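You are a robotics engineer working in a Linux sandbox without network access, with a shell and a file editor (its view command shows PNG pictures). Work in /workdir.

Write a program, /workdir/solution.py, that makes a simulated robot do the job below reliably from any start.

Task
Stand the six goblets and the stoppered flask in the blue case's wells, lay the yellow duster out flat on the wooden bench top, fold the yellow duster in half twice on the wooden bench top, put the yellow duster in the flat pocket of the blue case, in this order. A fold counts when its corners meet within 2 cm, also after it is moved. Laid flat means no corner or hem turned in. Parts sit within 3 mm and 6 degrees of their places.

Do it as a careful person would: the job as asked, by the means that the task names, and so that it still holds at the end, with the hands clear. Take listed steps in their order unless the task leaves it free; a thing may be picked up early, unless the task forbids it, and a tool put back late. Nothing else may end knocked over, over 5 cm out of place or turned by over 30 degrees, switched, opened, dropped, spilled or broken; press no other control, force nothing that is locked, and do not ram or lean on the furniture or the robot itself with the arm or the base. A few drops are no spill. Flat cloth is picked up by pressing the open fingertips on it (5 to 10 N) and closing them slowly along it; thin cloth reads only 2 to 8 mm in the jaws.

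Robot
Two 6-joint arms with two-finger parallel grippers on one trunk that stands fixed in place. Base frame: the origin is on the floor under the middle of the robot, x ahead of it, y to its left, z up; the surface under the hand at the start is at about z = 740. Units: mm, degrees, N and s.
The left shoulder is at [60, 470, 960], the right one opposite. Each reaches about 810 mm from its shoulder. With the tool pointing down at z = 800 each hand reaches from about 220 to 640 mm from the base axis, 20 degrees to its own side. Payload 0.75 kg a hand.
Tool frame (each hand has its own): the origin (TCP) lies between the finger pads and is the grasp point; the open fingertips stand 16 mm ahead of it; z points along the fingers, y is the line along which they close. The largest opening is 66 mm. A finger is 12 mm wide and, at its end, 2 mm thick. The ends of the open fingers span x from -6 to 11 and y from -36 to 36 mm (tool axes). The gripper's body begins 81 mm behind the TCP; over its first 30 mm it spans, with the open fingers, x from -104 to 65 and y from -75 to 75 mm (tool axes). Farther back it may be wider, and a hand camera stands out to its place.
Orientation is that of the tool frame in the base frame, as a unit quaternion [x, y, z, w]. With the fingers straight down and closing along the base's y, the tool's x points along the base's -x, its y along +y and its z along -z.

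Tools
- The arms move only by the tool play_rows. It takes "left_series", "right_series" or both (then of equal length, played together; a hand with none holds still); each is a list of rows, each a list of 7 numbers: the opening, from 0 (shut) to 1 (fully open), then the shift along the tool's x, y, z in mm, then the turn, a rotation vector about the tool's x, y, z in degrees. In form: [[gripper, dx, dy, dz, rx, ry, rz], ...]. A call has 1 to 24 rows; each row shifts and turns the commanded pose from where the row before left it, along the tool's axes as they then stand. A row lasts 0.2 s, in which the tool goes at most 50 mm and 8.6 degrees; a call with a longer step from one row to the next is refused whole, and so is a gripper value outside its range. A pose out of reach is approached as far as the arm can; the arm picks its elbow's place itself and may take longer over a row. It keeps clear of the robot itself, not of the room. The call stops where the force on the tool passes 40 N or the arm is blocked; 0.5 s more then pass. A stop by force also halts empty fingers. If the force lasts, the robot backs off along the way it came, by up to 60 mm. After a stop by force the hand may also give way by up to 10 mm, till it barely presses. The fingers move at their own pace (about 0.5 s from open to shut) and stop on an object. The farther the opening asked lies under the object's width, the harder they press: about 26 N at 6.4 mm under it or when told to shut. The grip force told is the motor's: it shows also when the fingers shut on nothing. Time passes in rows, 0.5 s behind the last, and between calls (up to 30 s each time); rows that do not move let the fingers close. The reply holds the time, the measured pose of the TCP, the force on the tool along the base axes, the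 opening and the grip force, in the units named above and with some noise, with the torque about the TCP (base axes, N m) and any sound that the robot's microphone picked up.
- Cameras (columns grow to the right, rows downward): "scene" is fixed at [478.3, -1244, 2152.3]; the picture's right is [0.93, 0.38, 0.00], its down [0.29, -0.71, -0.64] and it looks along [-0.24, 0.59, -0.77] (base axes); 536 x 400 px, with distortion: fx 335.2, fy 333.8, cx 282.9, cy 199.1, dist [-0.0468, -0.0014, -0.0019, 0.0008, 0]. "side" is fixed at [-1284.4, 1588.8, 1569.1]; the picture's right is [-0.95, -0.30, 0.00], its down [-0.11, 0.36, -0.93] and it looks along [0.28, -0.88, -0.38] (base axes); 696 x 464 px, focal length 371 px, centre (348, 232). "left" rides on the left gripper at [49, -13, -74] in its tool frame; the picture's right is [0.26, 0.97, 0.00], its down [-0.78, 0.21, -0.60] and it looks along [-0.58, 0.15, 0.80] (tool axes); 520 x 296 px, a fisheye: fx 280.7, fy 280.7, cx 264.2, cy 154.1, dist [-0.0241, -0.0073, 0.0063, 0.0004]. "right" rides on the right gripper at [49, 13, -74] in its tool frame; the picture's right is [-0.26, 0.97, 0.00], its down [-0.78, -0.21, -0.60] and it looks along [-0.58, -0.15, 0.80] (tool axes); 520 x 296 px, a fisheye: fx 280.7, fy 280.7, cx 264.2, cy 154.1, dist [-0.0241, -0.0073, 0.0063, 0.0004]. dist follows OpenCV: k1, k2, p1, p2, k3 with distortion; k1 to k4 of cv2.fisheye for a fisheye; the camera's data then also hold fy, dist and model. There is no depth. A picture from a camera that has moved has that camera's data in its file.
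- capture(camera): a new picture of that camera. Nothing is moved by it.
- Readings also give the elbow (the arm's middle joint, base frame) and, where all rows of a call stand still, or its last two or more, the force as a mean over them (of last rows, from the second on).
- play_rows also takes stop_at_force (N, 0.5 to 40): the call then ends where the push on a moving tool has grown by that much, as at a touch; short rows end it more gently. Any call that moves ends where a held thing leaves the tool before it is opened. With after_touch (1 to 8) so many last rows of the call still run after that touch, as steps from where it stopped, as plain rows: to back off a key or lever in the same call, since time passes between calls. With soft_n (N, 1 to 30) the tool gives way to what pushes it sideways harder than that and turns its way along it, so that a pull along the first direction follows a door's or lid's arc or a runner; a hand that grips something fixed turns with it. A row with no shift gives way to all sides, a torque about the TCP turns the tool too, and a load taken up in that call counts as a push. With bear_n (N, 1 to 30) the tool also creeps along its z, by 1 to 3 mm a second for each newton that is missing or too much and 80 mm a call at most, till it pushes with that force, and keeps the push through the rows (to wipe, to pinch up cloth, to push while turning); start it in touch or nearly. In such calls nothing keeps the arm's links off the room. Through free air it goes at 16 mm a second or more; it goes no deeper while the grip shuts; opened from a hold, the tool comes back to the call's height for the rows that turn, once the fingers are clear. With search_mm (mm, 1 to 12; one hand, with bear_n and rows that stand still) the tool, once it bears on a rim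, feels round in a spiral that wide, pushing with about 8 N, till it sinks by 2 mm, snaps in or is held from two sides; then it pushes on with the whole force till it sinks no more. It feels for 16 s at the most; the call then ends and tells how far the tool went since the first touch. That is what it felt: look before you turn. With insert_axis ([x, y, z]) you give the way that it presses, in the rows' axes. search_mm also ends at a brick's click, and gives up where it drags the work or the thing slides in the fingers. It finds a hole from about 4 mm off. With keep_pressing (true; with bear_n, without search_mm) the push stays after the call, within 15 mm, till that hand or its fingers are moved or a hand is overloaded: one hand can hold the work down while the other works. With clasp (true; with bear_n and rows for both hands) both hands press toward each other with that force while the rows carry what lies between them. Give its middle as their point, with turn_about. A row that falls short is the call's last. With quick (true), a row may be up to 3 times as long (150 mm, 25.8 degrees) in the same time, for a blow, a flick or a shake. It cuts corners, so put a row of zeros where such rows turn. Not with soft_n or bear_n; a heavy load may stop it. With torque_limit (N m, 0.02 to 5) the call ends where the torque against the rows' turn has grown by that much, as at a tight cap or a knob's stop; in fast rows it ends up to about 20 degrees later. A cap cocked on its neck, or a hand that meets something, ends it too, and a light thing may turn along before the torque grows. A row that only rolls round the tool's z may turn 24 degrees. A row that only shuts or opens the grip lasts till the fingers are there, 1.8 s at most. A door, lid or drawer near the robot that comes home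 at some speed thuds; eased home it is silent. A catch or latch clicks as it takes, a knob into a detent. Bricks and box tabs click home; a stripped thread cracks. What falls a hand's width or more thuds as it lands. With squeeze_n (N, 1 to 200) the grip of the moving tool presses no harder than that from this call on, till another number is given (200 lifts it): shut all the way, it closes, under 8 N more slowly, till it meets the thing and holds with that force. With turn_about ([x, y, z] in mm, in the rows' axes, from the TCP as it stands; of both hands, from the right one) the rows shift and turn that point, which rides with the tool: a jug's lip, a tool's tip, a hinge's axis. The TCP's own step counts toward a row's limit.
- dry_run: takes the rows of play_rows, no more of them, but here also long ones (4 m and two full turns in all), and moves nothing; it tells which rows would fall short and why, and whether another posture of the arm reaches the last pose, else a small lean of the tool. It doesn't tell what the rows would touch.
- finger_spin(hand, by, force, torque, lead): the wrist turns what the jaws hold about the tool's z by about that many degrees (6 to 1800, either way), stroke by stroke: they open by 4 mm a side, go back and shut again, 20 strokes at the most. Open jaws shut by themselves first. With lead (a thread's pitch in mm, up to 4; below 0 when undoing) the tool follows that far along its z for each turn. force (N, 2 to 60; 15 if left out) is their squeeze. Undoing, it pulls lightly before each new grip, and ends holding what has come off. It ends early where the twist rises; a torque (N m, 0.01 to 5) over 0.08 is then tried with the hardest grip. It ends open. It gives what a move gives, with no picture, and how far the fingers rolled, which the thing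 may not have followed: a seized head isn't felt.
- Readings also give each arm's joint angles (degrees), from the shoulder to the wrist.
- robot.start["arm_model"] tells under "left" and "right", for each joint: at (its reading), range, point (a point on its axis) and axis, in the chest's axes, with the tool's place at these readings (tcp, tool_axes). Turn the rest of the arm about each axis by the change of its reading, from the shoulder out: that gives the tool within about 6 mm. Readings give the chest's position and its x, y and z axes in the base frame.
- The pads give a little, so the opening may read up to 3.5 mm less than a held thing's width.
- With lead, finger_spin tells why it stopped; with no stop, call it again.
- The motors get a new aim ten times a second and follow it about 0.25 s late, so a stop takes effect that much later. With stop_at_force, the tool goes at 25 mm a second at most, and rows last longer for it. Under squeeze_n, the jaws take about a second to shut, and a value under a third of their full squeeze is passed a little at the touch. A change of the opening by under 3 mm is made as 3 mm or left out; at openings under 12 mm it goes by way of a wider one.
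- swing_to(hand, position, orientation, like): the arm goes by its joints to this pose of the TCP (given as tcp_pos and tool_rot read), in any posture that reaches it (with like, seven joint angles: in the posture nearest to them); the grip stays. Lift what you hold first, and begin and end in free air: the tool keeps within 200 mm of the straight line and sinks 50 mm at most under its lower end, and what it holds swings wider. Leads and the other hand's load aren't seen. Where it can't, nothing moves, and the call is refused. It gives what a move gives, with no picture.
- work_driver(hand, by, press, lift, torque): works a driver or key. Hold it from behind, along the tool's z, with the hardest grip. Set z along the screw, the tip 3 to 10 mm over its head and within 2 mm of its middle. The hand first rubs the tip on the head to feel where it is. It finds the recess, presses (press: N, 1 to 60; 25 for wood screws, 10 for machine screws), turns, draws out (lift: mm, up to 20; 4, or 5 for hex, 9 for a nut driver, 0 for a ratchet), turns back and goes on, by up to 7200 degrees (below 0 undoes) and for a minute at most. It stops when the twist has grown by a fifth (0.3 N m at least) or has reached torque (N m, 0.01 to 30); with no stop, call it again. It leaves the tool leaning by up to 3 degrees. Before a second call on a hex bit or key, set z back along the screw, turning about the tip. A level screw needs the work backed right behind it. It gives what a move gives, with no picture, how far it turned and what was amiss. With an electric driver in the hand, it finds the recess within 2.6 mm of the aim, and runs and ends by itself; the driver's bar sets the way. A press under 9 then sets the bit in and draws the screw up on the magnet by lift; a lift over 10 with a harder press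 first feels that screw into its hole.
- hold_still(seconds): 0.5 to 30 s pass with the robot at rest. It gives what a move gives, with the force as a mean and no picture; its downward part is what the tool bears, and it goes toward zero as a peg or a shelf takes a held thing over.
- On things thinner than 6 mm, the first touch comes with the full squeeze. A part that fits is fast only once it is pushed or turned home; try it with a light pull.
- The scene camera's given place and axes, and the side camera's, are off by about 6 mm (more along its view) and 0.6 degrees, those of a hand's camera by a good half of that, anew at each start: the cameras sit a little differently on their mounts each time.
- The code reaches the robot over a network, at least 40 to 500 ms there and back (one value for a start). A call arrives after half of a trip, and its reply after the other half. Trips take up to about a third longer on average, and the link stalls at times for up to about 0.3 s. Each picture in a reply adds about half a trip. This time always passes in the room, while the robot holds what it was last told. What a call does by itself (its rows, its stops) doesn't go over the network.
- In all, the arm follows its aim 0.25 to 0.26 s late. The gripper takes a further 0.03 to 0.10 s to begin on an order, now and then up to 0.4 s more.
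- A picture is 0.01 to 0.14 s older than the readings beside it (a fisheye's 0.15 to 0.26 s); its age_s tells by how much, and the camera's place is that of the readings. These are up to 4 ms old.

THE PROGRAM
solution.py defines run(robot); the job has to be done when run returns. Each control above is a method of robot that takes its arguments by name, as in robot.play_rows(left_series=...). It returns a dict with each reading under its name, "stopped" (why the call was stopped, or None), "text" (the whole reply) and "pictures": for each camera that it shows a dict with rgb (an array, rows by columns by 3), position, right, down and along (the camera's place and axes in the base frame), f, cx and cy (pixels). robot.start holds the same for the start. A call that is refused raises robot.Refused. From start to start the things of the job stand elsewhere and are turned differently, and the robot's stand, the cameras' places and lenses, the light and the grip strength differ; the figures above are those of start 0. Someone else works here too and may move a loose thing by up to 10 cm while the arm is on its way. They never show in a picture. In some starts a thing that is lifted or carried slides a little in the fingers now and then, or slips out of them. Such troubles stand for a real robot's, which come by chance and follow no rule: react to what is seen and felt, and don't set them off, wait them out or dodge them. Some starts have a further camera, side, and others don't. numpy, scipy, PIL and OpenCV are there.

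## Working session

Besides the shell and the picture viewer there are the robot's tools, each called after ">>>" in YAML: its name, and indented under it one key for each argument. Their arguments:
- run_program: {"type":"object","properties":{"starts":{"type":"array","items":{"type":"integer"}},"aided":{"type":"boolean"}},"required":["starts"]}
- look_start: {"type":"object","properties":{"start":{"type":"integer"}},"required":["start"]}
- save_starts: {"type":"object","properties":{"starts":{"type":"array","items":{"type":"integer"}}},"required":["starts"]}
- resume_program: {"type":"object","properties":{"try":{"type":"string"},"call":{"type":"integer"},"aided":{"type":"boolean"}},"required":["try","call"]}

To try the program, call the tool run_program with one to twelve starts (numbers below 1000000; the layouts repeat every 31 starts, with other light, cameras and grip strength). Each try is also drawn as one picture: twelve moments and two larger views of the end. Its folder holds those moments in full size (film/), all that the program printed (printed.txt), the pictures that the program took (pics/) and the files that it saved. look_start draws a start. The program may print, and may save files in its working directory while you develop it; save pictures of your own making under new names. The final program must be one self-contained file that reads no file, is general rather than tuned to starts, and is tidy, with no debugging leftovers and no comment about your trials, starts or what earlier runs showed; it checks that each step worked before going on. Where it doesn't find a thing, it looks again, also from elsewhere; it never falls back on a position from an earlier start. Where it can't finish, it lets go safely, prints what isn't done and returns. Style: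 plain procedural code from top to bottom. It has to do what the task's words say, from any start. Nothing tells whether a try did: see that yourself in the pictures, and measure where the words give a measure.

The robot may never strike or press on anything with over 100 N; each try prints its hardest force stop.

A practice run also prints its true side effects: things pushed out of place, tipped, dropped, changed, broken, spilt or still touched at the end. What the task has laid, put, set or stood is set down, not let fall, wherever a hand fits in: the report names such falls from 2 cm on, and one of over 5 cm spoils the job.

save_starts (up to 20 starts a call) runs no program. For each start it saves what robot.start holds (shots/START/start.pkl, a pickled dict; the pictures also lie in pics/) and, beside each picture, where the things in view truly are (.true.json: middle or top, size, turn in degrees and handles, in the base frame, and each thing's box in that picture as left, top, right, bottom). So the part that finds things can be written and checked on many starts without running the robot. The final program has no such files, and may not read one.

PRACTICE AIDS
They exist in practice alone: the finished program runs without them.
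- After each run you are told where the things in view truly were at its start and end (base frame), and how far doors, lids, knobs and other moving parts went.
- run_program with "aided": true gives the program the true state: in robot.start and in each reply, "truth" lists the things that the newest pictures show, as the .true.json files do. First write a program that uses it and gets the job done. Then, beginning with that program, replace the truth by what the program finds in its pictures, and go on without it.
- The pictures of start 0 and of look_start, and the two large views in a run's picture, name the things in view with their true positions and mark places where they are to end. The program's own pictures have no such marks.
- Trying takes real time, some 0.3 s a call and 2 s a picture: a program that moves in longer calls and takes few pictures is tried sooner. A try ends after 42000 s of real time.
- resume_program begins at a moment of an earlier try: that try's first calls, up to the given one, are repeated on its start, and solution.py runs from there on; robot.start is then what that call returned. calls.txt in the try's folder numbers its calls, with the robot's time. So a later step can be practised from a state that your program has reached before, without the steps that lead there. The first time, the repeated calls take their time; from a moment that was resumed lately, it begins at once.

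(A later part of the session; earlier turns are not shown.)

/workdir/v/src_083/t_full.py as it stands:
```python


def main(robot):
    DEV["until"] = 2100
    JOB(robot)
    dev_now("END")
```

```bash
cd /workdir && sed -n 200,433p src/a_core.py
```

```text
def raised(hand, T, height):
    """T lifted by `height`, and leaning away from the shoulder as far as the reach needs."""
    axis = toward(bearing(hand, T[:3, 3]) - 90)
    for lean in range(0, 90, 2):
        higher = nudged(T, np.r_[0, 0, height, lean * axis])
        if reachable(hand, higher):
            return higher
    return T


def mount(hand):
    """The camera's pose in the tool frame."""
    return nudged(ARM[hand]["mount"], ARM[hand]["errors"][16:])


def tool(hand):
    return true_tool(hand, ARM[hand]["q"])


def camera_model(hand, q):
    """The camera's pose at q, and how it changes with each of the arm's errors."""
    errors = ARM[hand]["errors"]
    B = base_error(hand, errors)
    T, places, axes = chain(hand, q + joint_errors(hand, q, errors))
    T, places, axes = B @ T, carry(B, places), axes @ B[:3, :3].T
    C = T @ mount(hand)
    J = np.zeros((6, 22))
    J[:3, :3] = np.eye(3)
    J[:, 3:6] = np.vstack([np.radians(np.cross(np.eye(3), C[:3, 3] - shoulder(hand))).T, np.eye(3)])
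    J[:, 6:12] = np.vstack([np.radians(np.cross(axes, C[:3, 3] - places)).T, axes.T])
    J[:, 12:16] = J[:, 7:11] * gravity_load(hand, q)[1:5]
    J[:3, 16:19] = J[3:, 19:] = T[:3, :3]
    return C, J


def fit_errors(hand):
    """Fit the arm's errors to all camera poses measured so far."""
    arm = ARM[hand]
    for _ in range(3 if len(arm["sightings"]) < 8 else 1):
        H, b = arm["prior"].copy(), arm["prior"] @ (arm["prior_mean"] - arm["errors"])
        for q, seen, weight in arm["sightings"]:
            C, J = camera_model(hand, q)
            miss = gap(seen, C)
            trust = 1.0 if len(arm["sightings"]) < 6 else 1 / (1 + miss @ weight @ miss / 30)
            H += trust * J.T @ weight @ J
            b += trust * J.T @ weight @ miss
        arm["doubt"] = np.linalg.inv(H)
        arm["errors"] = arm["errors"] + arm["doubt"] @ b


# ---------------------------------------------------------------- moving

def read_pose(reply, hand):
    return pose(reply[hand + "_tcp_pos"], Rotation.from_quat(reply[hand + "_tool_rot"]).as_matrix())


def take_readings(reply):
    for hand, arm in ARM.items():
        told = np.array(reply[hand + "_joint angles"])[[0, 1, 3, 4, 5, 6]]
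        q = joints_for(hand, read_pose(reply, hand), told)
        arm["q"] = q if q is not None and np.abs(q - told).max() < 1.0 else told
        arm["width"] = reply[hand + "_grip_width"]
        arm["torque"] = np.array(reply[hand + "_torque"])  #DEV
        arm["force"] = np.array(reply.get(hand + "_mean force", reply[hand + "_contact_force"]))
    return reply


def wake_up(robot):
    WORLD.clear()
    WORLD.update({"robot": robot, "misses": [], "seated": [], "in vain": [], "daring": 0})
    take_readings(robot.start)
    for hand, arm in ARM.items():
        s = SIDE[hand]
        arm.update(errors=np.zeros(22), prior_mean=np.zeros(22), prior=np.diag(ERROR_SPREAD ** -2.0),
                   doubt=np.diag(ERROR_SPREAD ** 2), sightings=[], grip=FULL, anchored=False,
                   command=read_pose(robot.start, hand),
                   lag=np.array([[0.15, -0.02, -0.15, 0.15, 0.15, 0.15],
                                 [-0.15, -0.22, -1.0, -0.15, -0.15, -0.15]]))
        arm["mount"] = inverse(arm["command"]) @ told_camera(robot.start["pictures"][hand])


def lag_scale(hand, q):
    """The shoulder's friction grows with its load."""
    return np.array([1, max(gravity_load(hand, q)[1], 2.0), 1, 1, 1, 1])


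def rows_between(A, B, grip):
    step = inverse(A) @ B
    rotation = spin_of(step[:3, :3])
    n = int(max(1, np.ceil(length(step[:3, 3]) / 49), np.ceil(length(rotation) / 8.5)))
    part = spin(rotation / n)
    shifts = [np.linalg.matrix_power(part.T, k) @ step[:3, 3] / n for k in range(n)]
    return [[grip / FULL, *map(float, s), *map(float, rotation / n)] for s in shifts]


def still_rows(hand, n):
    return [[ARM[hand]["grip"] / FULL, 0, 0, 0, 0, 0, 0] for _ in range(n)]


def line(A, B, speed=30.0, n=None):
    """Poses from A (left out) to B, at most `speed` mm apart."""
    d = gap(B, A)
    n = n or int(max(1, np.ceil(length(d[:3]) / speed), np.ceil(length(d[3:]) / min(7.0, speed / 3))))
    return [nudged(A, d * k / n) for k in range(1, n + 1)]


def joint_path(hand, poses, q=None):
    """Motor angles along a path of true poses; None if the arm cannot follow it."""
    q, path = ARM[hand]["q"] if q is None else q, []
    for T in poses:
        new = true_joints(hand, T, q)
        if new is None or np.abs(new - q).max() > 60:
            return None
        q = new
        path.append(q)
    return path


def commands_for(hand, path):
    """Commanded poses that lead the joints along a path, each ahead by its friction."""
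    arm = ARM[hand]
    at = arm["q"].copy()
    aim = joints_for(hand, arm["command"], at)
    aim = at.copy() if aim is None else aim
    commands, travel = [], np.zeros(6)
    for q in path:
        step = q - at
        moves = np.abs(step) > 0.06
        lag = np.where(step > 0, arm["lag"][0], arm["lag"][1]) * lag_scale(hand, q)
        aim = np.where(moves, q + lag, aim)
        travel = np.where(moves, np.where(step * travel > 0, travel, 0) + step, travel)
        at = np.where(moves, q, at)
        commands.append(chain(hand, aim)[0])
    return commands, aim, travel


def play(series, **options):
    """Play rows for one or both hands. Returns the reason if they were cut short."""
    count = len(next(iter(series.values())))
    for first in range(0, count, 24):
        parts = {hand + "_series": rows[first:first + 24] for hand, rows in series.items()}
        try:
            reply = take_readings(WORLD["robot"].play_rows(**parts, **options))
        except WORLD["robot"].Refused as refusal:
            for hand in series:
                ARM[hand].update(command=chain(hand, ARM[hand]["q"])[0], anchored=False)
            raise Trouble("a move was refused (%s)" % refusal) from refusal
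        why = reply["stopped"] or ("out of reach" if "out of reach" in reply["text"] else None)
        if why or "bear_n" in options:
            for hand in series:
                ARM[hand].update(command=chain(hand, ARM[hand]["q"])[0], anchored=False)
        if why:
            dev_print("stopped:", why)  #DEV
            return why
    return None


def follow(paths, rest=0, grips=None, **options):
    """Lead one or both hands along paths of motor angles of equal length."""
    plans = {hand: commands_for(hand, path) for hand, path in paths.items()}
    series = {hand: [] for hand in paths}
    for k in range(len(next(iter(paths.values())))):
        for hand in paths if grips is not None else ():
            ARM[hand]["grip"] = float(grips[k])
        steps = {hand: rows_between(ARM[hand]["command"], plans[hand][0][k], ARM[hand]["grip"])
                 for hand in paths}
        most = max(len(rows) for rows in steps.values())
        for hand, rows in steps.items():
            series[hand] += rows + still_rows(hand, most - len(rows))
            ARM[hand]["command"] = plans[hand][0][k]
    why = play({hand: rows + still_rows(hand, rest) for hand, rows in series.items()}, **options)
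    for hand, (_, aim, travel) in plans.items():
        arm = ARM[hand]
        if arm["anchored"] and not options:
            seen = (aim - arm["q"]) / lag_scale(hand, arm["q"])
            for k, moved in enumerate((travel > 1.5, travel < -1.5)):
                arm["lag"][k] += 0.2 * moved * np.clip(seen - arm["lag"][k], -0.3, 0.3)
    return why


def trace(hand, poses, **options):
    path = joint_path(hand, poses)
    if path is None:
        raise Trouble("a move of the %s hand is out of its reach" % hand)
    return follow({hand: path}, **options)


def move(hand, T, speed=30.0, grip=None, **options):
    """Move the tool in a straight line to the true pose T."""
    if grip is not None:
        ARM[hand]["grip"] = float(grip)
    return trace(hand, line(tool(hand), T, speed), **options)


def anchor(hand):
    """In free air: make the commanded pose known again after a call that changed it."""
    arm = ARM[hand]
    if arm["anchored"]:
        return
    T = chain(hand, arm["q"] + arm["lag"].mean(0) * lag_scale(hand, arm["q"]))[0]
    q = arm["q"]
    try:
        take_readings(WORLD["robot"].swing_to(
            hand=hand, position=T[:3, 3].tolist(), orientation=Rotation.from_matrix(T[:3, :3]).as_quat().tolist(),
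            like=[float(a) for a in (q[0], q[1], 0, q[2], q[3], q[4], q[5])]))
    except WORLD["robot"].Refused as refusal:
        dev_print("anchor refused", refusal)  #DEV
        return
    arm.update(command=T, anchored=True)


def joint_line(hand, goal, q=None):
    q = ARM[hand]["q"] if q is None else q
    n = int(max(1, np.ceil(np.max(np.abs(goal - q) / [4, 4, 5, 7, 7, 7]))))
    return [q + (goal - q) * k / n for k in range(1, n + 1)]


def go(hand, T, grip=None, **options):
    """Move through free air to T: straight if the arm can, else by its joints."""
    anchor(hand)
    if grip is not None:
        ARM[hand]["grip"] = float(grip)
    goal = None if T is None else true_joints(hand, T, USUAL)
    if goal is None:
        raise Trouble("a pose of the %s hand is out of its reach" % hand)
    path = joint_path(hand, line(tool(hand), T, 38.0))
    if path is None or np.abs(path[-1] - goal).max() > 1:
        path = joint_line(hand, goal)
    return follow({hand: path}, **options)


def set_grip(hand, width, **options):
    ARM[hand]["grip"] = float(width)
    return play({hand: still_rows(hand, 2)}, **options)
```

```bash
cd /workdir && cat src/f_pack.py && grep -n "stray_spots" -r src && sed -n '/^def pewter/,/^def find_standing/p' src/g_set_see.py | head -120
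```

```text
# ---------------------------------------------------------------- into the pocket

# The way of the clamp beside the corners, from the pocket's middle. Its last stroke draws out a lengthwise pleat.
INTO_POCKET = [(-16, -66, 122), (-12, -50, 102), (-5, -18, 72), (3, 15, 42), (8, 36, 18), (12, 44, 9), (37, 45, 9)]


def turn_square(square):
    """Turn the folded duster by a quarter, pressing near its corners, so that its hems face the bench's end."""
    frame = frame_of(square)
    spot = frame[1] + 58 * unit(frame.mean(0) - frame[1])
    goal = np.array([405, min(spot[1] + 170, bench_end() - 55)])
    if not drag(spot, goal - spot, 180 - lengthwise(frame), opening=44, across=True):
        raise Trouble("the folded duster is out of reach")
    WORLD["folds"] = [0, 90]
    square = resurvey(box_round(goal - 30, 190), 0.25)
    dev_folded("turned", square)  #DEV
    return square


def over_pocket(x, y, height):
    """The left hand's pose over a place in the pocket, leaning as far as the reach needs."""
    spot = carry(WORLD["case"], POCKET_MIDDLE + (x, y, 0))
    for lean in range(20, 80, 2):
        T = sloping(spot, POCKET - BENCH + height, -lean, heading(WORLD["case"][:3, 0]))
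        if reachable("left", shifted(T, 10 * toward(bearing("left", spot)))):
            return T
    return None


def look_into_pocket():
    go("left", overhead(box_round(carry(WORLD["case"], POCKET_MIDDLE), 200), 135), grip=FULL, rest=2)
    view = snap("left")
    refind_case(view)
    return shape_from(bench_map(view, POCKET + 4))


def carry_to_pocket(square, slack):
    """Clamp all layers of the square beside their corners, and bring it to the pocket."""
    look_into_pocket()
    clamp_end(checked_square(turn_square(square), slack + 2), 0.25, 38)
    lay_in_pocket()


def lay_in_pocket():
    """Lift the clamped square and draw it down into the pocket from the right to the left."""
    tip = tip_of("left")[:2]
    lead({"left": [sloping(tip - (0, back), height, lean) for back, height, lean in ((10, 60, -30), (50, 150, -20), (110, 210, -20))]}, speed=14)
    lead({"left": [over_pocket(-10, -55, 190)]}, speed=22, rest=5)
    lead({"left": [over_pocket(*station) for station in INTO_POCKET]}, speed=12, rest=1)
    unclamp()


def in_pocket(slack):
    """Look whether the duster lies wholly in the pocket, with its layers still on one another."""
    shape = look_into_pocket()
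    dev_shape(shape, None, "glance"); dev_folded("PACKED", shape); dev_mark("packed")  #DEV
    dev_print("room", shape and np.r_[POCKET_SIZE / 2 + pocket_places(shape["outline"]).min(0), POCKET_SIZE / 2 - pocket_places(shape["outline"]).max(0)].round())  #DEV
    return (shape is not None and shape["area"] > 0.19 * DUSTER ** 2 and sides_of(frame_of(shape)).max() < DUSTER / 2 + 11 + slack
            and np.all(np.abs(pocket_places(shape["outline"])) < POCKET_SIZE / 2 + 3))


def see_to_duster():
    """Lay the duster out, fold it twice and put it in the pocket; after a mishap, begin again."""
    WORLD["rods"] = [(carry(WORLD["case"], (x, y, POCKET)), carry(WORLD["case"], (x, y, 885 if radius > 20 else 830)), radius + 3)
                     for x, y, radius in WELLS]
    WORLD["folds"] = []          # the headings of the folds that the duster lies in
    park("right")
    for attempt in range(24):
        try:
            shape = iron(find_duster())
            if shape is None:
                continue
            if not lies_flat(shape, min(2 + 0.4 * attempt, 6)):
                dev_print("SPREAD"); dev_budget()  #DEV
                spread(shape, attempt)
                continue
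            dev_report("FLAT"); dev_mark("flat")  #DEV
            slack = 0.4 * max(attempt - 6, 0)
            carry_to_pocket(second_fold(first_fold(shape, slack), slack), slack)
            if in_pocket(slack):
                return
        except Trouble as trouble:
            print("The duster is begun again: %s." % trouble)
            dev_print("MISHAP", trouble); dev_now("mishap")  #DEV
            put_duster_down()
    raise Trouble("the duster has been begun too often")
src/g_set_see.py:297:def stray_spots(views, kind):
src/g_set_see.py:334:    fits = [fit_stray(views, kind, spot) for spot in stray_spots(views, kind)[:8]]
def pewter(view):
    """As brassiness, but also 1 for the flask's body: grey, or dark where it mirrors felt and velvet."""
    if "grey" not in view:
        r, g, b = np.moveaxis(cv2.GaussianBlur(view["image"], (0, 0), 1.0) + 6, -1, 0)
        view["grey"] = (b < 1.15 * g) & ((r > 0.88 * g) & (r < 1.5 * b) & (g < 150) | (np.maximum(r, g) < 72))
    return np.maximum(brassiness(view), view["grey"])


def paint(mask, view, points):
    """Mark what a convex body covers in a picture."""
    pixels = np.clip(project(view, points), -2000, 2000)
    cv2.fillConvexPoly(mask, cv2.convexHull(np.rint(pixels).astype(np.int32)), 1)


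def finger_shadow(view):
    mask = np.zeros(view["rgb"].shape[:2], np.uint8)
    if view["width"] < FULL - 3:
        points = finger_points(view["width"])
        for side in (points[:, 1] > 0, points[:, 1] < 0):
            paint(mask, view, carry(view["T"] @ inverse(mount(view["hand"])), points[side]))
    return grown(mask, 3) | ARM[view["hand"]]["fingers"]


def thing_shadow(view, things):
    """The pixels that these things cover."""
    mask = np.zeros(view["rgb"].shape[:2], np.uint8)
    ring = np.array([toward(a) for a in range(0, 360, 20)])
    for thing in things:
        rings = [carry(thing["T"], h * UP + (r + 1.5) * ring) for h, r, _ in SHAPES[thing["kind"]]]
        for lower, upper in zip(rings, rings[1:]):
            paint(mask, view, np.vstack([lower, upper]))
    return grown(mask, 2)


def thing_edges(kind, eye):
    """A thing's outline and mouth as seen from `eye` (its own frame): points, tangents, normals, brass or not."""
    h, r, brass = SHAPES[kind].T
    dh, dr, off, side = np.diff(h), np.diff(r), np.hypot(eye[0], eye[1]) + 1e-6, np.arctan2(eye[1], eye[0])
    found = []
    for i in range(len(dh)):
        steps = int(np.hypot(dh[i], dr[i]) / 2 + 1)
        for t in (np.arange(steps) + 0.5) / steps if dh[i] > 0 else ():
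            hi, ri = h[i] + t * dh[i], r[i] + t * dr[i]
            cosine = (ri + dr[i] / dh[i] * (eye[2] - hi)) / off
            if abs(cosine) < 1:
                found += [(hi, ri, s * np.arccos(cosine), dr[i], 0, dh[i], brass[i]) for s in (-1, 1)]
        if i and dh[i - 1] * dr[i] < dr[i - 1] * dh[i]:
            angles = np.linspace(0, 2 * np.pi, int(np.pi * r[i]), endpoint=False)
            below, above = (dh[k] * (off * np.cos(angles) - r[i]) > dr[k] * (eye[2] - h[i]) for k in (i - 1, i))
            edge = (below != above) | (above & (brass[i] > brass[i - 1]))
            found += [(h[i], r[i], a, 0, 1, 0, brass[i] if up else brass[i - 1]) for a, up in zip(angles[edge], above[edge])]
    hi, ri, angle, outward, round_, upward, golden = np.array(found).T
    normals = np.stack([np.cos(angle + side), np.sin(angle + side), 0 * angle], 1)
    points = ri[:, None] * normals + hi[:, None] * UP
    tangents = unit(outward[:, None] * normals + round_[:, None] * np.cross(UP, normals) + upward[:, None] * UP)
    reach = np.r_[-np.arange(1, 45, 1.5), np.arange(1, 45, 1.5)]
    ray = (points + 0.7 * normals)[:, None] + reach[:, None] * unit(eye - points)[:, None]
    hit = np.hypot(ray[..., 0], ray[..., 1]) < np.interp(ray[..., 2], h, r, left=-1, right=-1)
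    alike = brass[np.clip(np.searchsorted(h, ray[..., 2]) - 1, 0, None)] == golden[:, None]
    first_behind = np.argmax(hit & (reach < 0), axis=1)
    rows = np.arange(len(points))
    seen = ~np.any(hit & (reach > 0), axis=1) & ~(hit & alike)[rows, first_behind]
    return points[seen], tangents[seen], normals[seen], golden[seen] > 0


def sunken(points, eye):
    """Which points in a well are hidden by its edge."""
    p, e = (carry(inverse(WORLD["case"]), v) for v in (points, eye))
    top = p + (e - p) * ((INSERT - p[:, 2]) / (e[2] - p[:, 2]))[:, None]
    outside = (np.linalg.norm(top[:, None, :2] - WELLS[:, :2], axis=-1) - WELLS[:, 2]).min(1)
    return (p[:, 2] < INSERT + 1) & (p[:, 0] > 30) & (np.abs(p[:, 1]) < 96) & (outside > -1.5)


def edges_in_view(view, kind, T):
    """A thing's edge points (its own frame), their pixels, their normals in the picture, and which are brass."""
    camera = inverse(T) @ view["T"]
    edges = thing_edges(kind, camera[:3, 3])
    hidden = sunken(carry(T, edges[0]), view["T"][:3, 3])
    points, tangents, normals, golden = (column[~hidden] for column in edges)
    return (points, *edge_normals(view, camera, points, tangents, normals), golden)


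def pixels_a_mm(view, point):
    return view["f"] / length(view["T"][:3, 3] - point)


def find_thing_edges(view, kind, T, reach):
    """Look for a thing's edges within `reach` mm: points, where they show, normals, weights; how many should show."""
    points, at, n, golden = edges_in_view(view, kind, T)
    brass = brassiness(view)
    use = ~np.isnan(sample(brass, at + 2 * n, np.nan) + sample(brass, at - 2 * n, np.nan))
    points, at, n, golden = points[use], at[use], n[use], golden[use]
    if not len(points):
        return points, at, n, np.zeros(0), 0
    reach = np.ceil(max(reach * pixels_a_mm(view, middle_of(kind, T)), 2))
    offsets = np.arange(-reach - 2, reach + 2.1, 0.5)
    colours = profiles(view["image"], at, n, offsets)
    gold = np.nan_to_num(profiles(brass, at, n, offsets), nan=0.5)
    slope, true_slope = (2 * np.linalg.norm(gaussian_filter1d(c, 1.3, axis=1, order=1), axis=-1)[:, 4:-4]
                         for c in (colours, colours ** 2))
    inner, outer = colours[:, :-8].max(-1), colours[:, 8:].max(-1)
    likely = np.where(golden[:, None], np.maximum(gold[:, :-8], gold[:, 2:-6]) - gold[:, 8:] - 0.3,
                      np.clip((outer - inner) / 30, 0, 0.7) * (inner < 125) * (gold[:, :-8] < 0.5))
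    if kind == "stopper":
        bluer_outside = colours[:, 8:, 2] - colours[:, :-8, 2]
        likely = np.maximum(likely, np.clip((bluer_outside - 30) / 60, 0, 0.7) * (colours[:, 8:, 0] > 150))
    shift, merit = best_steps(true_slope, np.sqrt(slope) * np.maximum(likely, 0), offsets[4:-4])
    good = merit > 0.5
    return points[good], (at + shift[:, None] * n)[good], n[good], np.where(golden, 1.0, 0.3)[good], np.where(golden, 1.0, 0.3).sum()


def middle_of(kind, T):
    return carry(T, HEIGHT[kind] / 2 * UP)


def skin(kind):
    """Points on a thing, in its own frame."""
    ring = np.array([toward(a) for a in range(0, 360, 30)])
    return np.vstack([h * UP + r * ring for h, r, _ in SHAPES[kind][1::2]])
```

```bash
cd /workdir && sed -n 270,408p src/g_set_see.py
```

```text
    for kind, level, radius, way_up, least in (("goblet", 56, 16, upright, 0.33), ("goblet", 58, 15, upside_down, 0.43),
                                               ("flask", 103, 12, upright, 0.33)):
        for _, spot in patches_on(views, BOARD + level, radius):
            T, share = max((fit_thing(views, kind, standing(spot, under) @ way_up, UPRIGHT, 7.0) for under in supports(spot)),
                           key=lambda fit: fit[1])
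            dev_print(" ", kind, spot.round(), T[:3, 3].round(1), round(share, 2))  #DEV
            if least > 0.4: DEV.setdefault("ups", []).append(round(share, 2))  #DEV
            if share > least and all(length((T - other["T"])[:2, 3]) > 25 for other in things):
                things.append(dict(kind=kind, T=T, share=share))
        leave_out(views, things)
    return things


LOOSE = (5, 5, 1.5, 6, 6, 10)


def fit_resting(views, kind, spot, reach=12.0):
    """The pose of a stopper, or of a goblet on its side, about a spot; with the share of its edges that fit."""
    shifts, best = level_grid(-reach, reach + 1, -reach, reach + 1, 0, 1.5).reshape(-1, 3), (None, 0.0)
    for score, T in best_matches(views, kind, resting_poses(kind, spot), shifts, 5 if kind == "goblet" else 1):
        T = shifted(T, (support(middle_of(kind, T)) - support(spot)) * UP)
        T, share = fit_thing(views, kind, T, UPRIGHT if T[2, 2] > 0.9 else LOOSE)
        best = max(best, (T, (share + score) / 2), key=lambda fit: fit[1])
    if best[0] is not None: dev_print("  resting", kind, spot.round(), middle_of(kind, best[0]).round(1), best[0][:3, 2].round(2).tolist(), round(best[1], 2))  #DEV
    return best


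def stray_spots(views, kind):
    """Where a thing's metal shows at any height at which it may lie after a fall, the likeliest first."""
    radius, shown = (24, pewter) if kind == "flask" else (10, brassiness)
    found, spots = [entry for level in range(742, 791, 12) for entry in patches_on(views, level + radius, radius, shown)], []
    for _, spot in sorted(found, key=lambda entry: -entry[0]):
        if spot[0] > 235 and -4 < spot[2] - support(spot) < 45 and all(length((spot - other)[:2]) > 30 for other in spots):
            spots.append(spot)
    return spots


def gap_under(kind, T):
    """How far a thing at T is above what lies under it, where a well may be."""
    return min(point[2] - min(supports(point)) + 7 * (support(point) == INSERT) for point in carry(T, skin(kind))[::2])


def fit_stray(views, kind, spot):
    """The pose of a thing that rests in any way about a spot; with how well it suits the pictures."""
    shifts, fits = np.array(list(product(range(-9, 10, 3), repeat=3))), [(None, 0.0)]
    poses = [pose(spot, turn(2, yaw) @ turn(1, tilt)) @ pose(-SEEN_AT[kind] * UP)
             for yaw, tilt in [(0, 0), (0, 180), *product(range(0, 360, 15), (55, 72, 90, 112))]]
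    for _, T in best_matches(views, kind, poses, shifts, 10):
        T, share = fit_thing(views, kind, T, (5, 5, 5, 8, 8, 10))
        if -5 < gap_under(kind, T) < 17:
            score = np.mean([match_thing([view], kind, T, shifts / 6)[0] for view in views])
            fits.append((shifted(T, max(-gap_under(kind, T), 0) * UP), (share + score) / 2))
    T, merit = max(fits, key=lambda fit: fit[1])
    dev_print("  stray", kind, spot.round(), T is not None and (middle_of(kind, T).round(), round(np.degrees(np.arccos(T[2, 2]))), round(heading(T[:3, 2]))), round(merit, 2))  #DEV
    return T, merit


def in_vain(kind, T):
    """How often a close look has found nothing where this thing is thought to be."""
    return sum(length(middle_of(kind, T) - miss) < 15 for miss in WORLD["misses"])


def find_strays(views, kind):
    """Poses in which a missing thing may lie, the likeliest first."""
    fits = [fit_stray(views, kind, spot) for spot in stray_spots(views, kind)[:8]]
    fits = [(T, merit - 0.1 * in_vain(kind, T)) for T, merit in fits if T is not None]
    return [T for T, merit in sorted(fits, key=lambda fit: -fit[1]) if merit > 0.17]


def find_resting(views, missing):
    """The likeliest of what lies about for the missing kinds; less likely where a close look found nothing."""
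    things = []
    for _, spot in patches_on(views, BOARD + 8, 10)[:7]:
        share, kind, T = max(((fit[1], kind, fit[0]) for kind in set(missing) for fit in [fit_resting(views, kind, spot)]),
                             key=lambda entry: entry[0])
        if share > 0.4:
            things.append(dict(kind=kind, T=T, share=share - 0.15 * in_vain(kind, T)))
            leave_out(views, things[-1:])
    things.sort(key=lambda thing: -thing["share"])
    return [thing for kind in set(missing) for thing in [t for t in things if t["kind"] == kind][:missing.count(kind)]]


PLACES = [("goblet", well) for well in GOBLET_WELLS] + [("flask", FLASK_WELL)]
PLUGGED = pose(95 * UP)          # the stopper's pose in the flask's frame


def well_pose(well):
    return pose(carry(WORLD["case"], [*well, WELL_FLOOR]))


def found_at(views, kind, place, T):
    """The thing that stands in a place with the pose T, or on its edge; `home` tells whether it sits right."""
    (low, low_share), (high, high_share) = (fit_thing(views, kind, shifted(T, height * UP), (2, 2, 0.8, 5, 5, 1), 5.0)
                                            for height in (0, 10))
    off = gap(low @ pose(HEIGHT[kind] / 2 * UP), T @ pose(HEIGHT[kind] / 2 * UP))
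    felt = place in WORLD["seated"]
    home = low_share > high_share - 0.1 * felt and (felt or length(off[:2]) < 2.5 and length(off[3:5]) < 5)
    dev_print("  place", place, "%.2f/%.2f" % (low_share, high_share), low_share > 0.2 and off.round(1), "%.1f,%.0f" % (length(off[:2]), length(off[3:5])))  #DEV
    if max(low_share, high_share) < (0.3 if felt else 0.45 if place == "mouth" else 0.38):
        return []
    return [dict(kind=kind, T=T if home else low if low_share > high_share else high, share=1.0, place=place, home=home)]


def found_in_mouth(views, flask):
    """As found_at, for the stopper in close pictures, which also show whether it is cocked, high or upside down."""
    for view in views:
        seen, share = fit_thing([view], "flask", flask, (3, 3, 3, 0.5, 0.5, 0.5), 6.0)
        dev_print("  flask", gap(seen, flask).round(1), round(share, 2))  #DEV
        if share > 0.3:
            view["T"] = flask @ inverse(seen) @ view["T"]
    leave_out(views, [dict(kind="flask", T=shifted(flask, -3 * UP))])
    guesses = [pose(height * UP) for height in (0, 3, 6)]
    guesses += [pose(lean / 4 * UP - lean / 12 * toward(side), spin(lean * toward(side + 90)))
                for lean in (11, 24) for side in range(0, 360, 45)]
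    fits = [fit_thing(views, "stopper", flask @ PLUGGED @ guess @ way_up, (2, 2, 2, 6, 6, 1), 3.0)
            for guess in guesses for way_up in (np.eye(4), END_FOR_END)]
    T, share = max(fits, key=lambda fit: fit[1] + 0.03 * fit[0][2, 2])
    off = middle_of("stopper", T) - middle_of("stopper", flask @ PLUGGED)
    dev_print("PLUG", off.round(1), round(share, 2), [round(max(fit[1] for fit in fits[k::2]), 2) for k in (0, 1)], round(np.degrees(np.arccos(T[2, 2]))), [(t["centre"], t["tilt"]) for t in dev_truth("flask stopper")])  #DEV
    for view in views: view["things"] = [dict(kind="stopper", T=T), dict(kind="flask", T=flask)]  #DEV
    slack = 1 + 0.25 * WORLD["seated"].count("mouth")
    home = off[2] < 1.6 * slack and length(off[:2]) < 1.8 * slack and T[2, 2] > np.cos(np.radians(4.5 * slack))
    return [dict(kind="stopper", T=T, share=1.0, place="mouth", home=home, examined=True)] * (share > 0.3)


def missing_from(things):
    kinds = [thing["kind"] for thing in things]
    return ["goblet"] * (6 - kinds.count("goblet")) + [kind for kind in ("flask", "stopper") if kind not in kinds]


def find_set(views):
    """All things of the set that these pictures show."""
    things = [thing for kind, well in PLACES for thing in found_at(views, kind, well, well_pose(well))]
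    for flask in [thing for thing in things if thing["kind"] == "flask"]:
        things += found_at(views, "stopper", "mouth", flask["T"] @ PLUGGED)
    leave_out(views, things)
    things += find_standing(views)
    small = [kind for kind in missing_from(things) if kind != "flask"]
    return things + (find_resting(views, small) if small else [])
```

```bash
cd /workdir && sed -n 330,560p src/h_set.py
```

```text
    leave_out([view], [dict(kind=kind, T=T)])
    view["hidden"] = thing_shadow(view, others + [dict(kind=kind, T=T)]) | finger_shadow(view)
    return view if share > 0.17 else None


def way_down(goal, grip, way, side):
    """The tool's poses that lead a held thing to its goal, leaning toward `side` on the way."""
    return [pose(goal[:3, 3] - aside * toward(side) + height * UP, spin(lean * toward(side + 90)) @ goal[:3, :3]) @ grip
            for aside, height, lean in way]


def best_side(kind, goal, grip, way, rods):
    """The side toward which a thing leans best; if all is equal, toward the camera."""
    def merit(side):
        poses = way_down(goal, grip, way, side)[:8:3]
        room = min(min(clearance("right", P, HOLDS[kind][3] - 8, rods), room_for(carry(P @ inverse(grip), skin(kind)), rods))
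                   for P in poses)
        return min(room, 10) + min(ease(P) for P in poses) + 2 * toward(side) @ (goal @ grip)[:3, 0]
    return max(range(0, 360, 15), key=merit)


def goal_in_view(view, goal, others):
    """Where a goal in a well or in the flask's mouth lies for the arm, as a picture from above it shows."""
    if goal[2, 3] > RIM:
        flask = next(other["T"] for other in others if other["kind"] == "flask")
        T, share = fit_thing([view], "flask", flask, (2, 2, 1, 0.5, 0.5, 0.5), 4.0)
        dev_print(" flask", gap(T, flask).round(1), round(share, 2)); view["things"].append(dict(kind="flask", T=T))  #DEV
        return carry(T, PLUGGED[:3, 3]) if share > 0.3 else goal[:3, 3]
    modelled, case = view["T"], WORLD["case"]
    follow_case(view, 1.0)
    goal[:] = WORLD["case"] @ inverse(case) @ goal
    return carry(modelled @ inverse(view["T"]), goal[:3, 3])


def press_down(T):
    """Press the right hand down toward T, harder step by step, and keep it from wandering aside meanwhile."""
    arm = ARM["right"]
    aim = joints_for("right", arm["command"], arm["q"])
    for _ in range(10):
        here, places, axes = chain("right", arm["q"])
        above = tool("right")[2, 3] - T[2, 3]
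        level = true_joints("right", shifted(T, above * UP), arm["q"])
        if arm["force"][2] > (18 if above < -3 else 27) or length(arm["force"]) > 33 or level is None:
            break
        levers = np.cross(axes, here[:3, 3] - places)[:, 2] / 1000
        aim = aim + 0.7 * (level - arm["q"]) - 3.5 * np.degrees(levers / STIFFNESS)
        rows = rows_between(arm["command"], chain("right", aim)[0], arm["grip"])
        arm["command"] = chain("right", aim)[0]
        if play({"right": rows + still_rows("right", 2)}):
            return
        dev_press(T, aim)  #DEV
    arm["command"], pressing = chain("right", arm["q"])[0], arm["command"]
    play({"right": rows_between(pressing, arm["command"], arm["grip"])})


def bring_over(load, goal, way, rods):
    """Carry the held thing to a little above where its way down begins; returns the side toward which it leans."""
    side = best_side(load["kind"], goal, load["grip"], way, rods)
    first = way_down(goal, load["grip"], way, side)[0]
    travel(raised("right", first, 22), rods, carry(inverse(load["grip"]), skin(load["kind"])))
    return side


def lower_by_touch():
    """Lower the right hand till what it holds bears on something, and let go."""
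    anchor("right")
    height = support(tip_of("right")) + 10 - tip_of("right")[2]
    move("right", raised("right", tool("right"), height), speed=8, stop_at_force=12)
    set_grip("right", 46)


def put_down(load, goal, place, others):
    """Bring the held thing to its goal and let go of it there; it stays in the hand if it will not go down."""
    kind, rods = load["kind"], rods_about(others)
    way, offsets = WAYS_IN[kind] if place else STRAIGHT, [(0, 0, 0), (0, 0, 0), (-1.5, 0, 0)]
    side = bring_over(load, goal, way, rods)
    for _ in range(9):
        if not holding() or not offsets:
            return
        grip, view = load["grip"], see_held(load, others)
        if view is None:
            return
        spot = goal_in_view(view, goal, others) if place else goal[:3, 3]
        poses = way_down(pose(spot + turn(2, side) @ offsets[0], goal[:3, :3]), load["grip"], way, side)
        if length(gap(grip, load["grip"])[3:]) > 8 or joint_path("right", poses) is None:
            _, leave = best_turn(goal, load["grip"], ANY_TURN, HOLDS[kind][3], rods)
            if leave is None:
                return
            goal = leave @ inverse(load["grip"])
            side = bring_over(load, goal, way, rods)
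            continue
        if length(gap(tool("right"), poses[0])[:3]) > 12:
            move("right", poses[0], speed=12, rest=1)
            continue
        dev_print(" side", side, "aim", (spot - goal[:3, 3]).round(1), offsets[0])  #DEV
        why = trace("right", poses, rest=1)
        above = (tool("right") @ inverse(load["grip"]))[2, 3] - spot[2]
        dev_print(" down", ((tool("right") @ inverse(load["grip"]))[:3, 3] - spot) @ turn(2, side), ARM["right"]["force"], ARM["right"]["width"])  #DEV
        if above < (8 if place == "mouth" else 2.5 if place else 5) and not why:
            if place == "mouth" and firmly_held(load):
                press_down(shifted(poses[-1], 2 * UP))
            WORLD["seated"] += [place] * holding()
            WORLD["rods"] = rods + rods_of([dict(kind=kind, T=goal)])
            load.clear()
            set_grip("right", HOLDS[kind][3])
            return
        if why:
            move("right", raised("right", tool("right"), 12))
            anchor("right")
        move("right", poses[0], speed=8, rest=1)
        offsets = offsets[1:] if above < 15 else []


def press_home(T, goal):
    """Straighten the held stopper where it sits at T in the flask, press it home and let go. A pull might lift the flask."""
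    axis = np.cross(T[:3, 2], UP)
    R = spin(np.degrees(np.arcsin(length(axis))) * unit(axis)) @ T[:3, :3]
    straight, home = (pose([*goal[:2, 3], height], R) @ inverse(T) @ tool("right") for height in (T[2, 3], goal[2, 3]))
    if reachable("right", straight) and not move("right", straight, speed=5, rest=1):
        press_down(home)
    WORLD["seated"].append("mouth")
    set_grip("right", HOLDS["stopper"][3])


def set_aside(load, others):
    """Put a held thing that did not go into its place down on free felt, standing or else lying."""
    for spot in free_places(load["kind"], others):
        _, leave = best_turn(spot, load["grip"], ANY_TURN, HOLDS[load["kind"]][3], rods_about(others))
        if leave is not None:
            put_down(load, leave @ inverse(load["grip"]), None, others)
            if load and holding():
                lower_by_touch()
            return load.clear()


def back_off():
    """Draw the right hand out from what it has put down or missed."""
    T = tool("right")
    move("right", backed_off(T) if reachable("right", backed_off(T)) else raised("right", T, 50), speed=14)


def transfer(thing, planned, at, goal, place, others):
    """Take a thing and put it down at its goal. Returns the things anew if it lay otherwise than planned."""
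    kind, load = thing["kind"], {}
    if not (on_end(thing["T"]) or thing.get("examined")) and (kind != "goblet" or lies_in_case(thing)):
        return others + examine(kind, thing["T"], others)
    WORLD["in vain"].append(at)
    T = look_closely(thing, at, others)
    if T is None:
        WORLD["misses"].append(middle_of(kind, thing["T"]))
        return None
    if T[:3, 2] @ thing["T"][:3, 2] < 0.97:
        return others + [dict(thing, T=T, share=1.0)]
    grip = take(kind, T, shifted(at, T[:3, 3] - thing["T"][:3, 3]) if on_end(T) else T @ planned, planned)
    if grip is not None and thing.get("place") == "mouth":
        press_home(T, goal)
    elif grip is not None:
        WORLD["seated"] = [filled for filled in WORLD["seated"] if filled not in (place, thing.get("place"))]
        load.update(kind=kind, grip=grip)
        try:
            put_down(load, goal, place, others)
        except Trouble as trouble:
            dev_print("trouble", trouble)  #DEV
            print("The %s did not go into its place: %s." % (kind, trouble))
        if load and holding():
            WORLD["in vain"].append(goal @ planned)
            set_aside(load, others)
        if load and holding():
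            raise Trouble("the %s in the right hand cannot be put down" % kind)
    if grip is None or load:
        set_grip("right", opening_for(thing))
    back_off()
    return None


def roll_free(thing, others):
    """Roll a fallen goblet that no grip suits away from what it lies against, with the shut fingertips at its stem."""
    T, rods, ways = tidied(thing["T"]), rods_about(others), []
    for side, yaw, tilt in product((1, -1), (0, 180), (-10, 0, 10)):
        R = aimed(heading(T[:3, 2]) + yaw, tilt)
        first, last = (pose(carry(T, [-2, side * y, 17]) - R @ FINGERTIP, R) for y in (-8, 20))
        bowl = carry(T, [[0, side * y, height] for y in (28, 45) for height in (0, 60)])
        room = min(min(clearance("right", P, 0, rods) for P in (first, last)), 4)
        ways.append((ease(first) + ease(last) + room + min(case_distance(bowl).min(), room_for(bowl, rods)), room, first, last))
    merit, room, first, last = max(ways, key=lambda way: way[0])
    dev_print("roll free", T[:3, 3].round(), round(merit, 1), round(room, 1), (last - first)[:3, 3].round())  #DEV
    if merit > -5 and room > -2:
        set_grip("right", 0)
        travel(shifted(first, 40 * UP), rods_about(others + [thing]))
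        for P in (first, last, shifted(last, 50 * UP)):
            move("right", P, speed=6, rest=1)


def free_fallen(things):
    """Roll free a fallen goblet, if there is one."""
    for thing in things:
        others = [other for other in things if other is not thing]
        if thing["kind"] == "goblet" and not on_end(thing["T"]):
            for found in [thing] if thing.get("examined") else examine("goblet", thing["T"], others):
                return roll_free(found, others)


def stand_set():
    """Stand the goblets and the flask in their wells and the stopper in the flask."""
    things, searches = survey_set(), 0
    for _ in range(40):
        dev_mark("set%d" % _)  #DEV
        if sum(bool(thing.get("home")) for thing in things) == len(PLACES) + 1:
            dev_print("SET DONE")  #DEV
            return
        if WORLD["seated"].count("mouth") > 4 or any(thing.get("place") == "mouth" and thing["T"][2, 2] < 0 for thing in things):
            raise Trouble("the stopper is jammed in the flask")
        job = next_job(things)
        if job and not searches and job[0]["kind"] != "goblet" and "goblet" in missing_from(things):
            job = None           # the missing goblet might lie in the way
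        searches += job is None
        WORLD["daring"] = min(2 * searches, 6)       # so much less room is then asked for round a fallen thing
        if searches > 6:
            break
        try:
            if job is None:
                free_fallen(things)
                things = survey_set(SET_VIEWS + MORE_VIEWS[::(-1) ** searches], tuple(SHAPES))
            else:
                things = transfer(*job) or survey_set()
        except Trouble as trouble:
            dev_print("trouble", trouble)  #DEV
            if ARM["right"]["grip"] == 0 and holding():
                raise
            things = survey_set()
    raise Trouble("not all of the goblets, the flask and its stopper could be found and reached")
```

```bash
cd /workdir && cat src/t_full.py && sed -n '/^def dev_budget/,/^def /p' src/z_dev.py && sed -n '/^def dev_truth/,/^def /p' src/z_dev.py && for d in runs/094_*; do echo $d $(tail -1 $d/calls.txt | cut -c1-60) $(stat -c %y $d/calls.txt | cut -c12-19) $(ls -tr $d/pics | head -1 | xargs -I{} stat -c %y $d/pics/{} | cut -c12-19); done; nproc
```

```text
def main(robot):
    DEV["until"] = 2300
    JOB(robot)
    dev_now("END")
def dev_budget():
    DEV["mishaps"] = DEV.get("mishaps", 0) + 1
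    if DEV["mishaps"] > DEV.get("budget", 99): raise SystemError("dev budget")


def yaw_of(hand):
def dev_truth(name):
    return [t for t in DEV.get("truth") or [] if t["name"] == name]


def dev_map():
runs/094_start66 1059 2133.0 s capture 00:00:00 00:00:00
runs/094_start69 493 1138.3 s capture 00:00:00 00:00:00
runs/094_start72 1117 2300.1 s swing_to 00:00:00 00:00:00
runs/094_start75 491 1158.8 s capture 00:00:00 00:00:00
runs/094_start76 467 1022.9 s capture 00:00:00 00:00:00
runs/094_start78 461 1257.4 s capture 00:00:00 00:00:00
runs/094_start79 1178 2302.7 s play_rows 00:00:00 00:00:00
runs/094_start80 645 1364.8 s capture 00:00:00 00:00:00
runs/094_start81 1267 2307.9 s play_rows 00:00:00 00:00:00
runs/094_start82 877 1852.6 s capture 00:00:00 00:00:00
runs/094_start84 674 1198.0 s capture 00:00:00 00:00:00
runs/094_start91 1092 2301.4 s capture 00:00:00 00:00:00
2
```

```bash
cd /workdir && cat src/z_dev.py | cut -c1-200 | sed -n 1,110p; cat src/t_lib.py
```

```text
# ---------------------------------------------------------------- development harness
import pickle, time, traceback, sys, resource
DEV = dict(views=[], calls=[], lines=[], n=0)
RESUME = None
np.set_printoptions(linewidth=200, suppress=True, precision=1)


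class Spy:
    def __init__(self, robot):
        self._r, self.start, self.Refused = robot, robot.start, robot.Refused
        DEV["truth"] = robot.start.get("truth"); DEV["clock"] = robot.start.get("clock")

    def __getattr__(self, name):
        def call(**k):
            r = getattr(self._r, name)(**k)
            DEV["n"] += 1
            if "left_torque" in r: self._last = {a: np.array(b) for a, b in r.items() if "torque" in a}
            DEV["truth"] = r.get("truth")
            for t in dev_truth("blue presentation case"): WORLD.setdefault("true_case", np.r_[t["centre"][:2], 0])
            DEV["clock"] = r.get("clock", DEV.get("clock"))
            DEV["calls"].append((DEV["n"], name, {a: b for a, b in k.items() if "series" not in a}, r["text"], r.get("truth")))
            return r
        return call


def dev_print(*a):
    DEV["lines"].append("[%d %.0fs] " % (DEV["n"], DEV.get("clock") or 0) + " ".join(str(x) for x in a))
    if DEV.get("live"):
        with open("log.txt", "a") as f: f.write(DEV["lines"][-1] + "\n")
    if (DEV.get("clock") or 0) > DEV.get("until", 1e9):
        DEV.pop("until"); raise SystemError("dev clock")


class DevView(dict):
    def __missing__(self, key):
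        if key == "rgb": return np.fromfile("rgb.bin", np.uint8, 296 * 520 * 3, offset=self["id"] * 296 * 520 * 3).reshape(296, 520, 3)
        if key == "image": return self["rgb"].astype(np.float32)
        raise KeyError(key)


def dev_view(view):
    view = DevView(view)
    with open("rgb.bin", "ab" if DEV["views"] else "wb") as f: f.write(np.ascontiguousarray(view["rgb"], np.uint8).tobytes())
    for v in DEV["views"][:-3]:
        if "rgb" in v and sys.getrefcount(v) <= 4:
            for k in [k for k, x in v.items() if isinstance(x, np.ndarray) and x.size > 20000]: del v[k]
    view["id"] = len(DEV["views"]); view["call"] = DEV["n"]; view["truth"] = DEV.get("truth")
    view["tools"] = {h: tool(h) for h in ARM}; view["mount"] = mount(view["hand"]); view["case"] = WORLD.get("case")
    DEV["views"].append(view)
    return view


def dev_truth(name):
    return [t for t in DEV.get("truth") or [] if t["name"] == name]


def dev_map():
    """truth frame -> program frame"""
    return WORLD["board"] @ pose(-WORLD["true_case"])


def dev_cloth():
    t = dev_truth("yellow duster")
    if not t:
        dev_scene(); t = dev_truth("yellow duster")
    if not t:
        return None
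    return carry(dev_map(), t[0]["own_corners"])


def dev_report(tag):
    t = dev_truth("yellow duster")
    if t:
        c = dev_cloth()
        dev_print(tag, "open", t[0]["lies_open"], "top", t[0]["top_z"], "corners", c.round().tolist(),
                  "sides", [round(length(c[i] - c[(i + 1) % 4])) for i in range(4)] + [round(length(c[i] - c[i + 2])) for i in range(2)], {k: v for k, v in t[0].items() if k not in ("name", "centre", 


def dev_now(tag=None):
    dev_scene()
    if tag: dev_report(tag)
    return dev_cloth()


def dev_mark(name):
    take_readings(WORLD["robot"].play_rows(left_series=still_rows("left", 1)))
    dev_print("MARK", name, "call", DEV["n"])
    pickle.dump((DEV["n"], ARM, {k: v for k, v in WORLD.items() if k not in ("robot", "views")}), open("mark_%s.pkl" % name, "wb"))


def dev_resume(robot):
    if not RESUME:
        return False
    import base64
    marks = [pickle.loads(base64.b64decode(m)) for m in RESUME]
    def off(m):
        if "left_tcp_pos" not in robot.start: return 0
        return sum(length(chain(h, m[1][h]["q"])[0][:3, 3] - robot.start[h + "_tcp_pos"]) for h in ARM)
    DEV["n"], arm, world = min(marks, key=off)
    for h in ARM: ARM[h].update(arm[h])
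    WORLD.update(world); WORLD["robot"] = robot; WORLD.setdefault("board", WORLD["case"]); WORLD.setdefault("misses", []); WORLD.setdefault("seated", []); WORLD.setdefault("in vain", []); WORLD.setdef
    if "left_tcp_pos" in robot.start:
        take_readings(robot.start)
        for h in ARM:
            if np.abs(ARM[h]["q"] - arm[h]["q"]).max() > 0.5: ARM[h].update(anchored=False, command=chain(h, ARM[h]["q"])[0], grip=0.0 if ARM[h]["width"] < 10 else FULL); anchor(h)
    if "lens" not in ARM["left"]: v = snap("left"); ARM["left"]["lens"] = {k: v[k] for k in ("f", "fy", "cx", "cy", "dist")}; DEV["views"].clear()
    return True



def dev_begin(robot):
    if not dev_resume(robot):
        wake_up(robot)
        park("left"); calibrate("right"); park("right"); calibrate("left")
        anchor("left"); dev_mark("cal")
```

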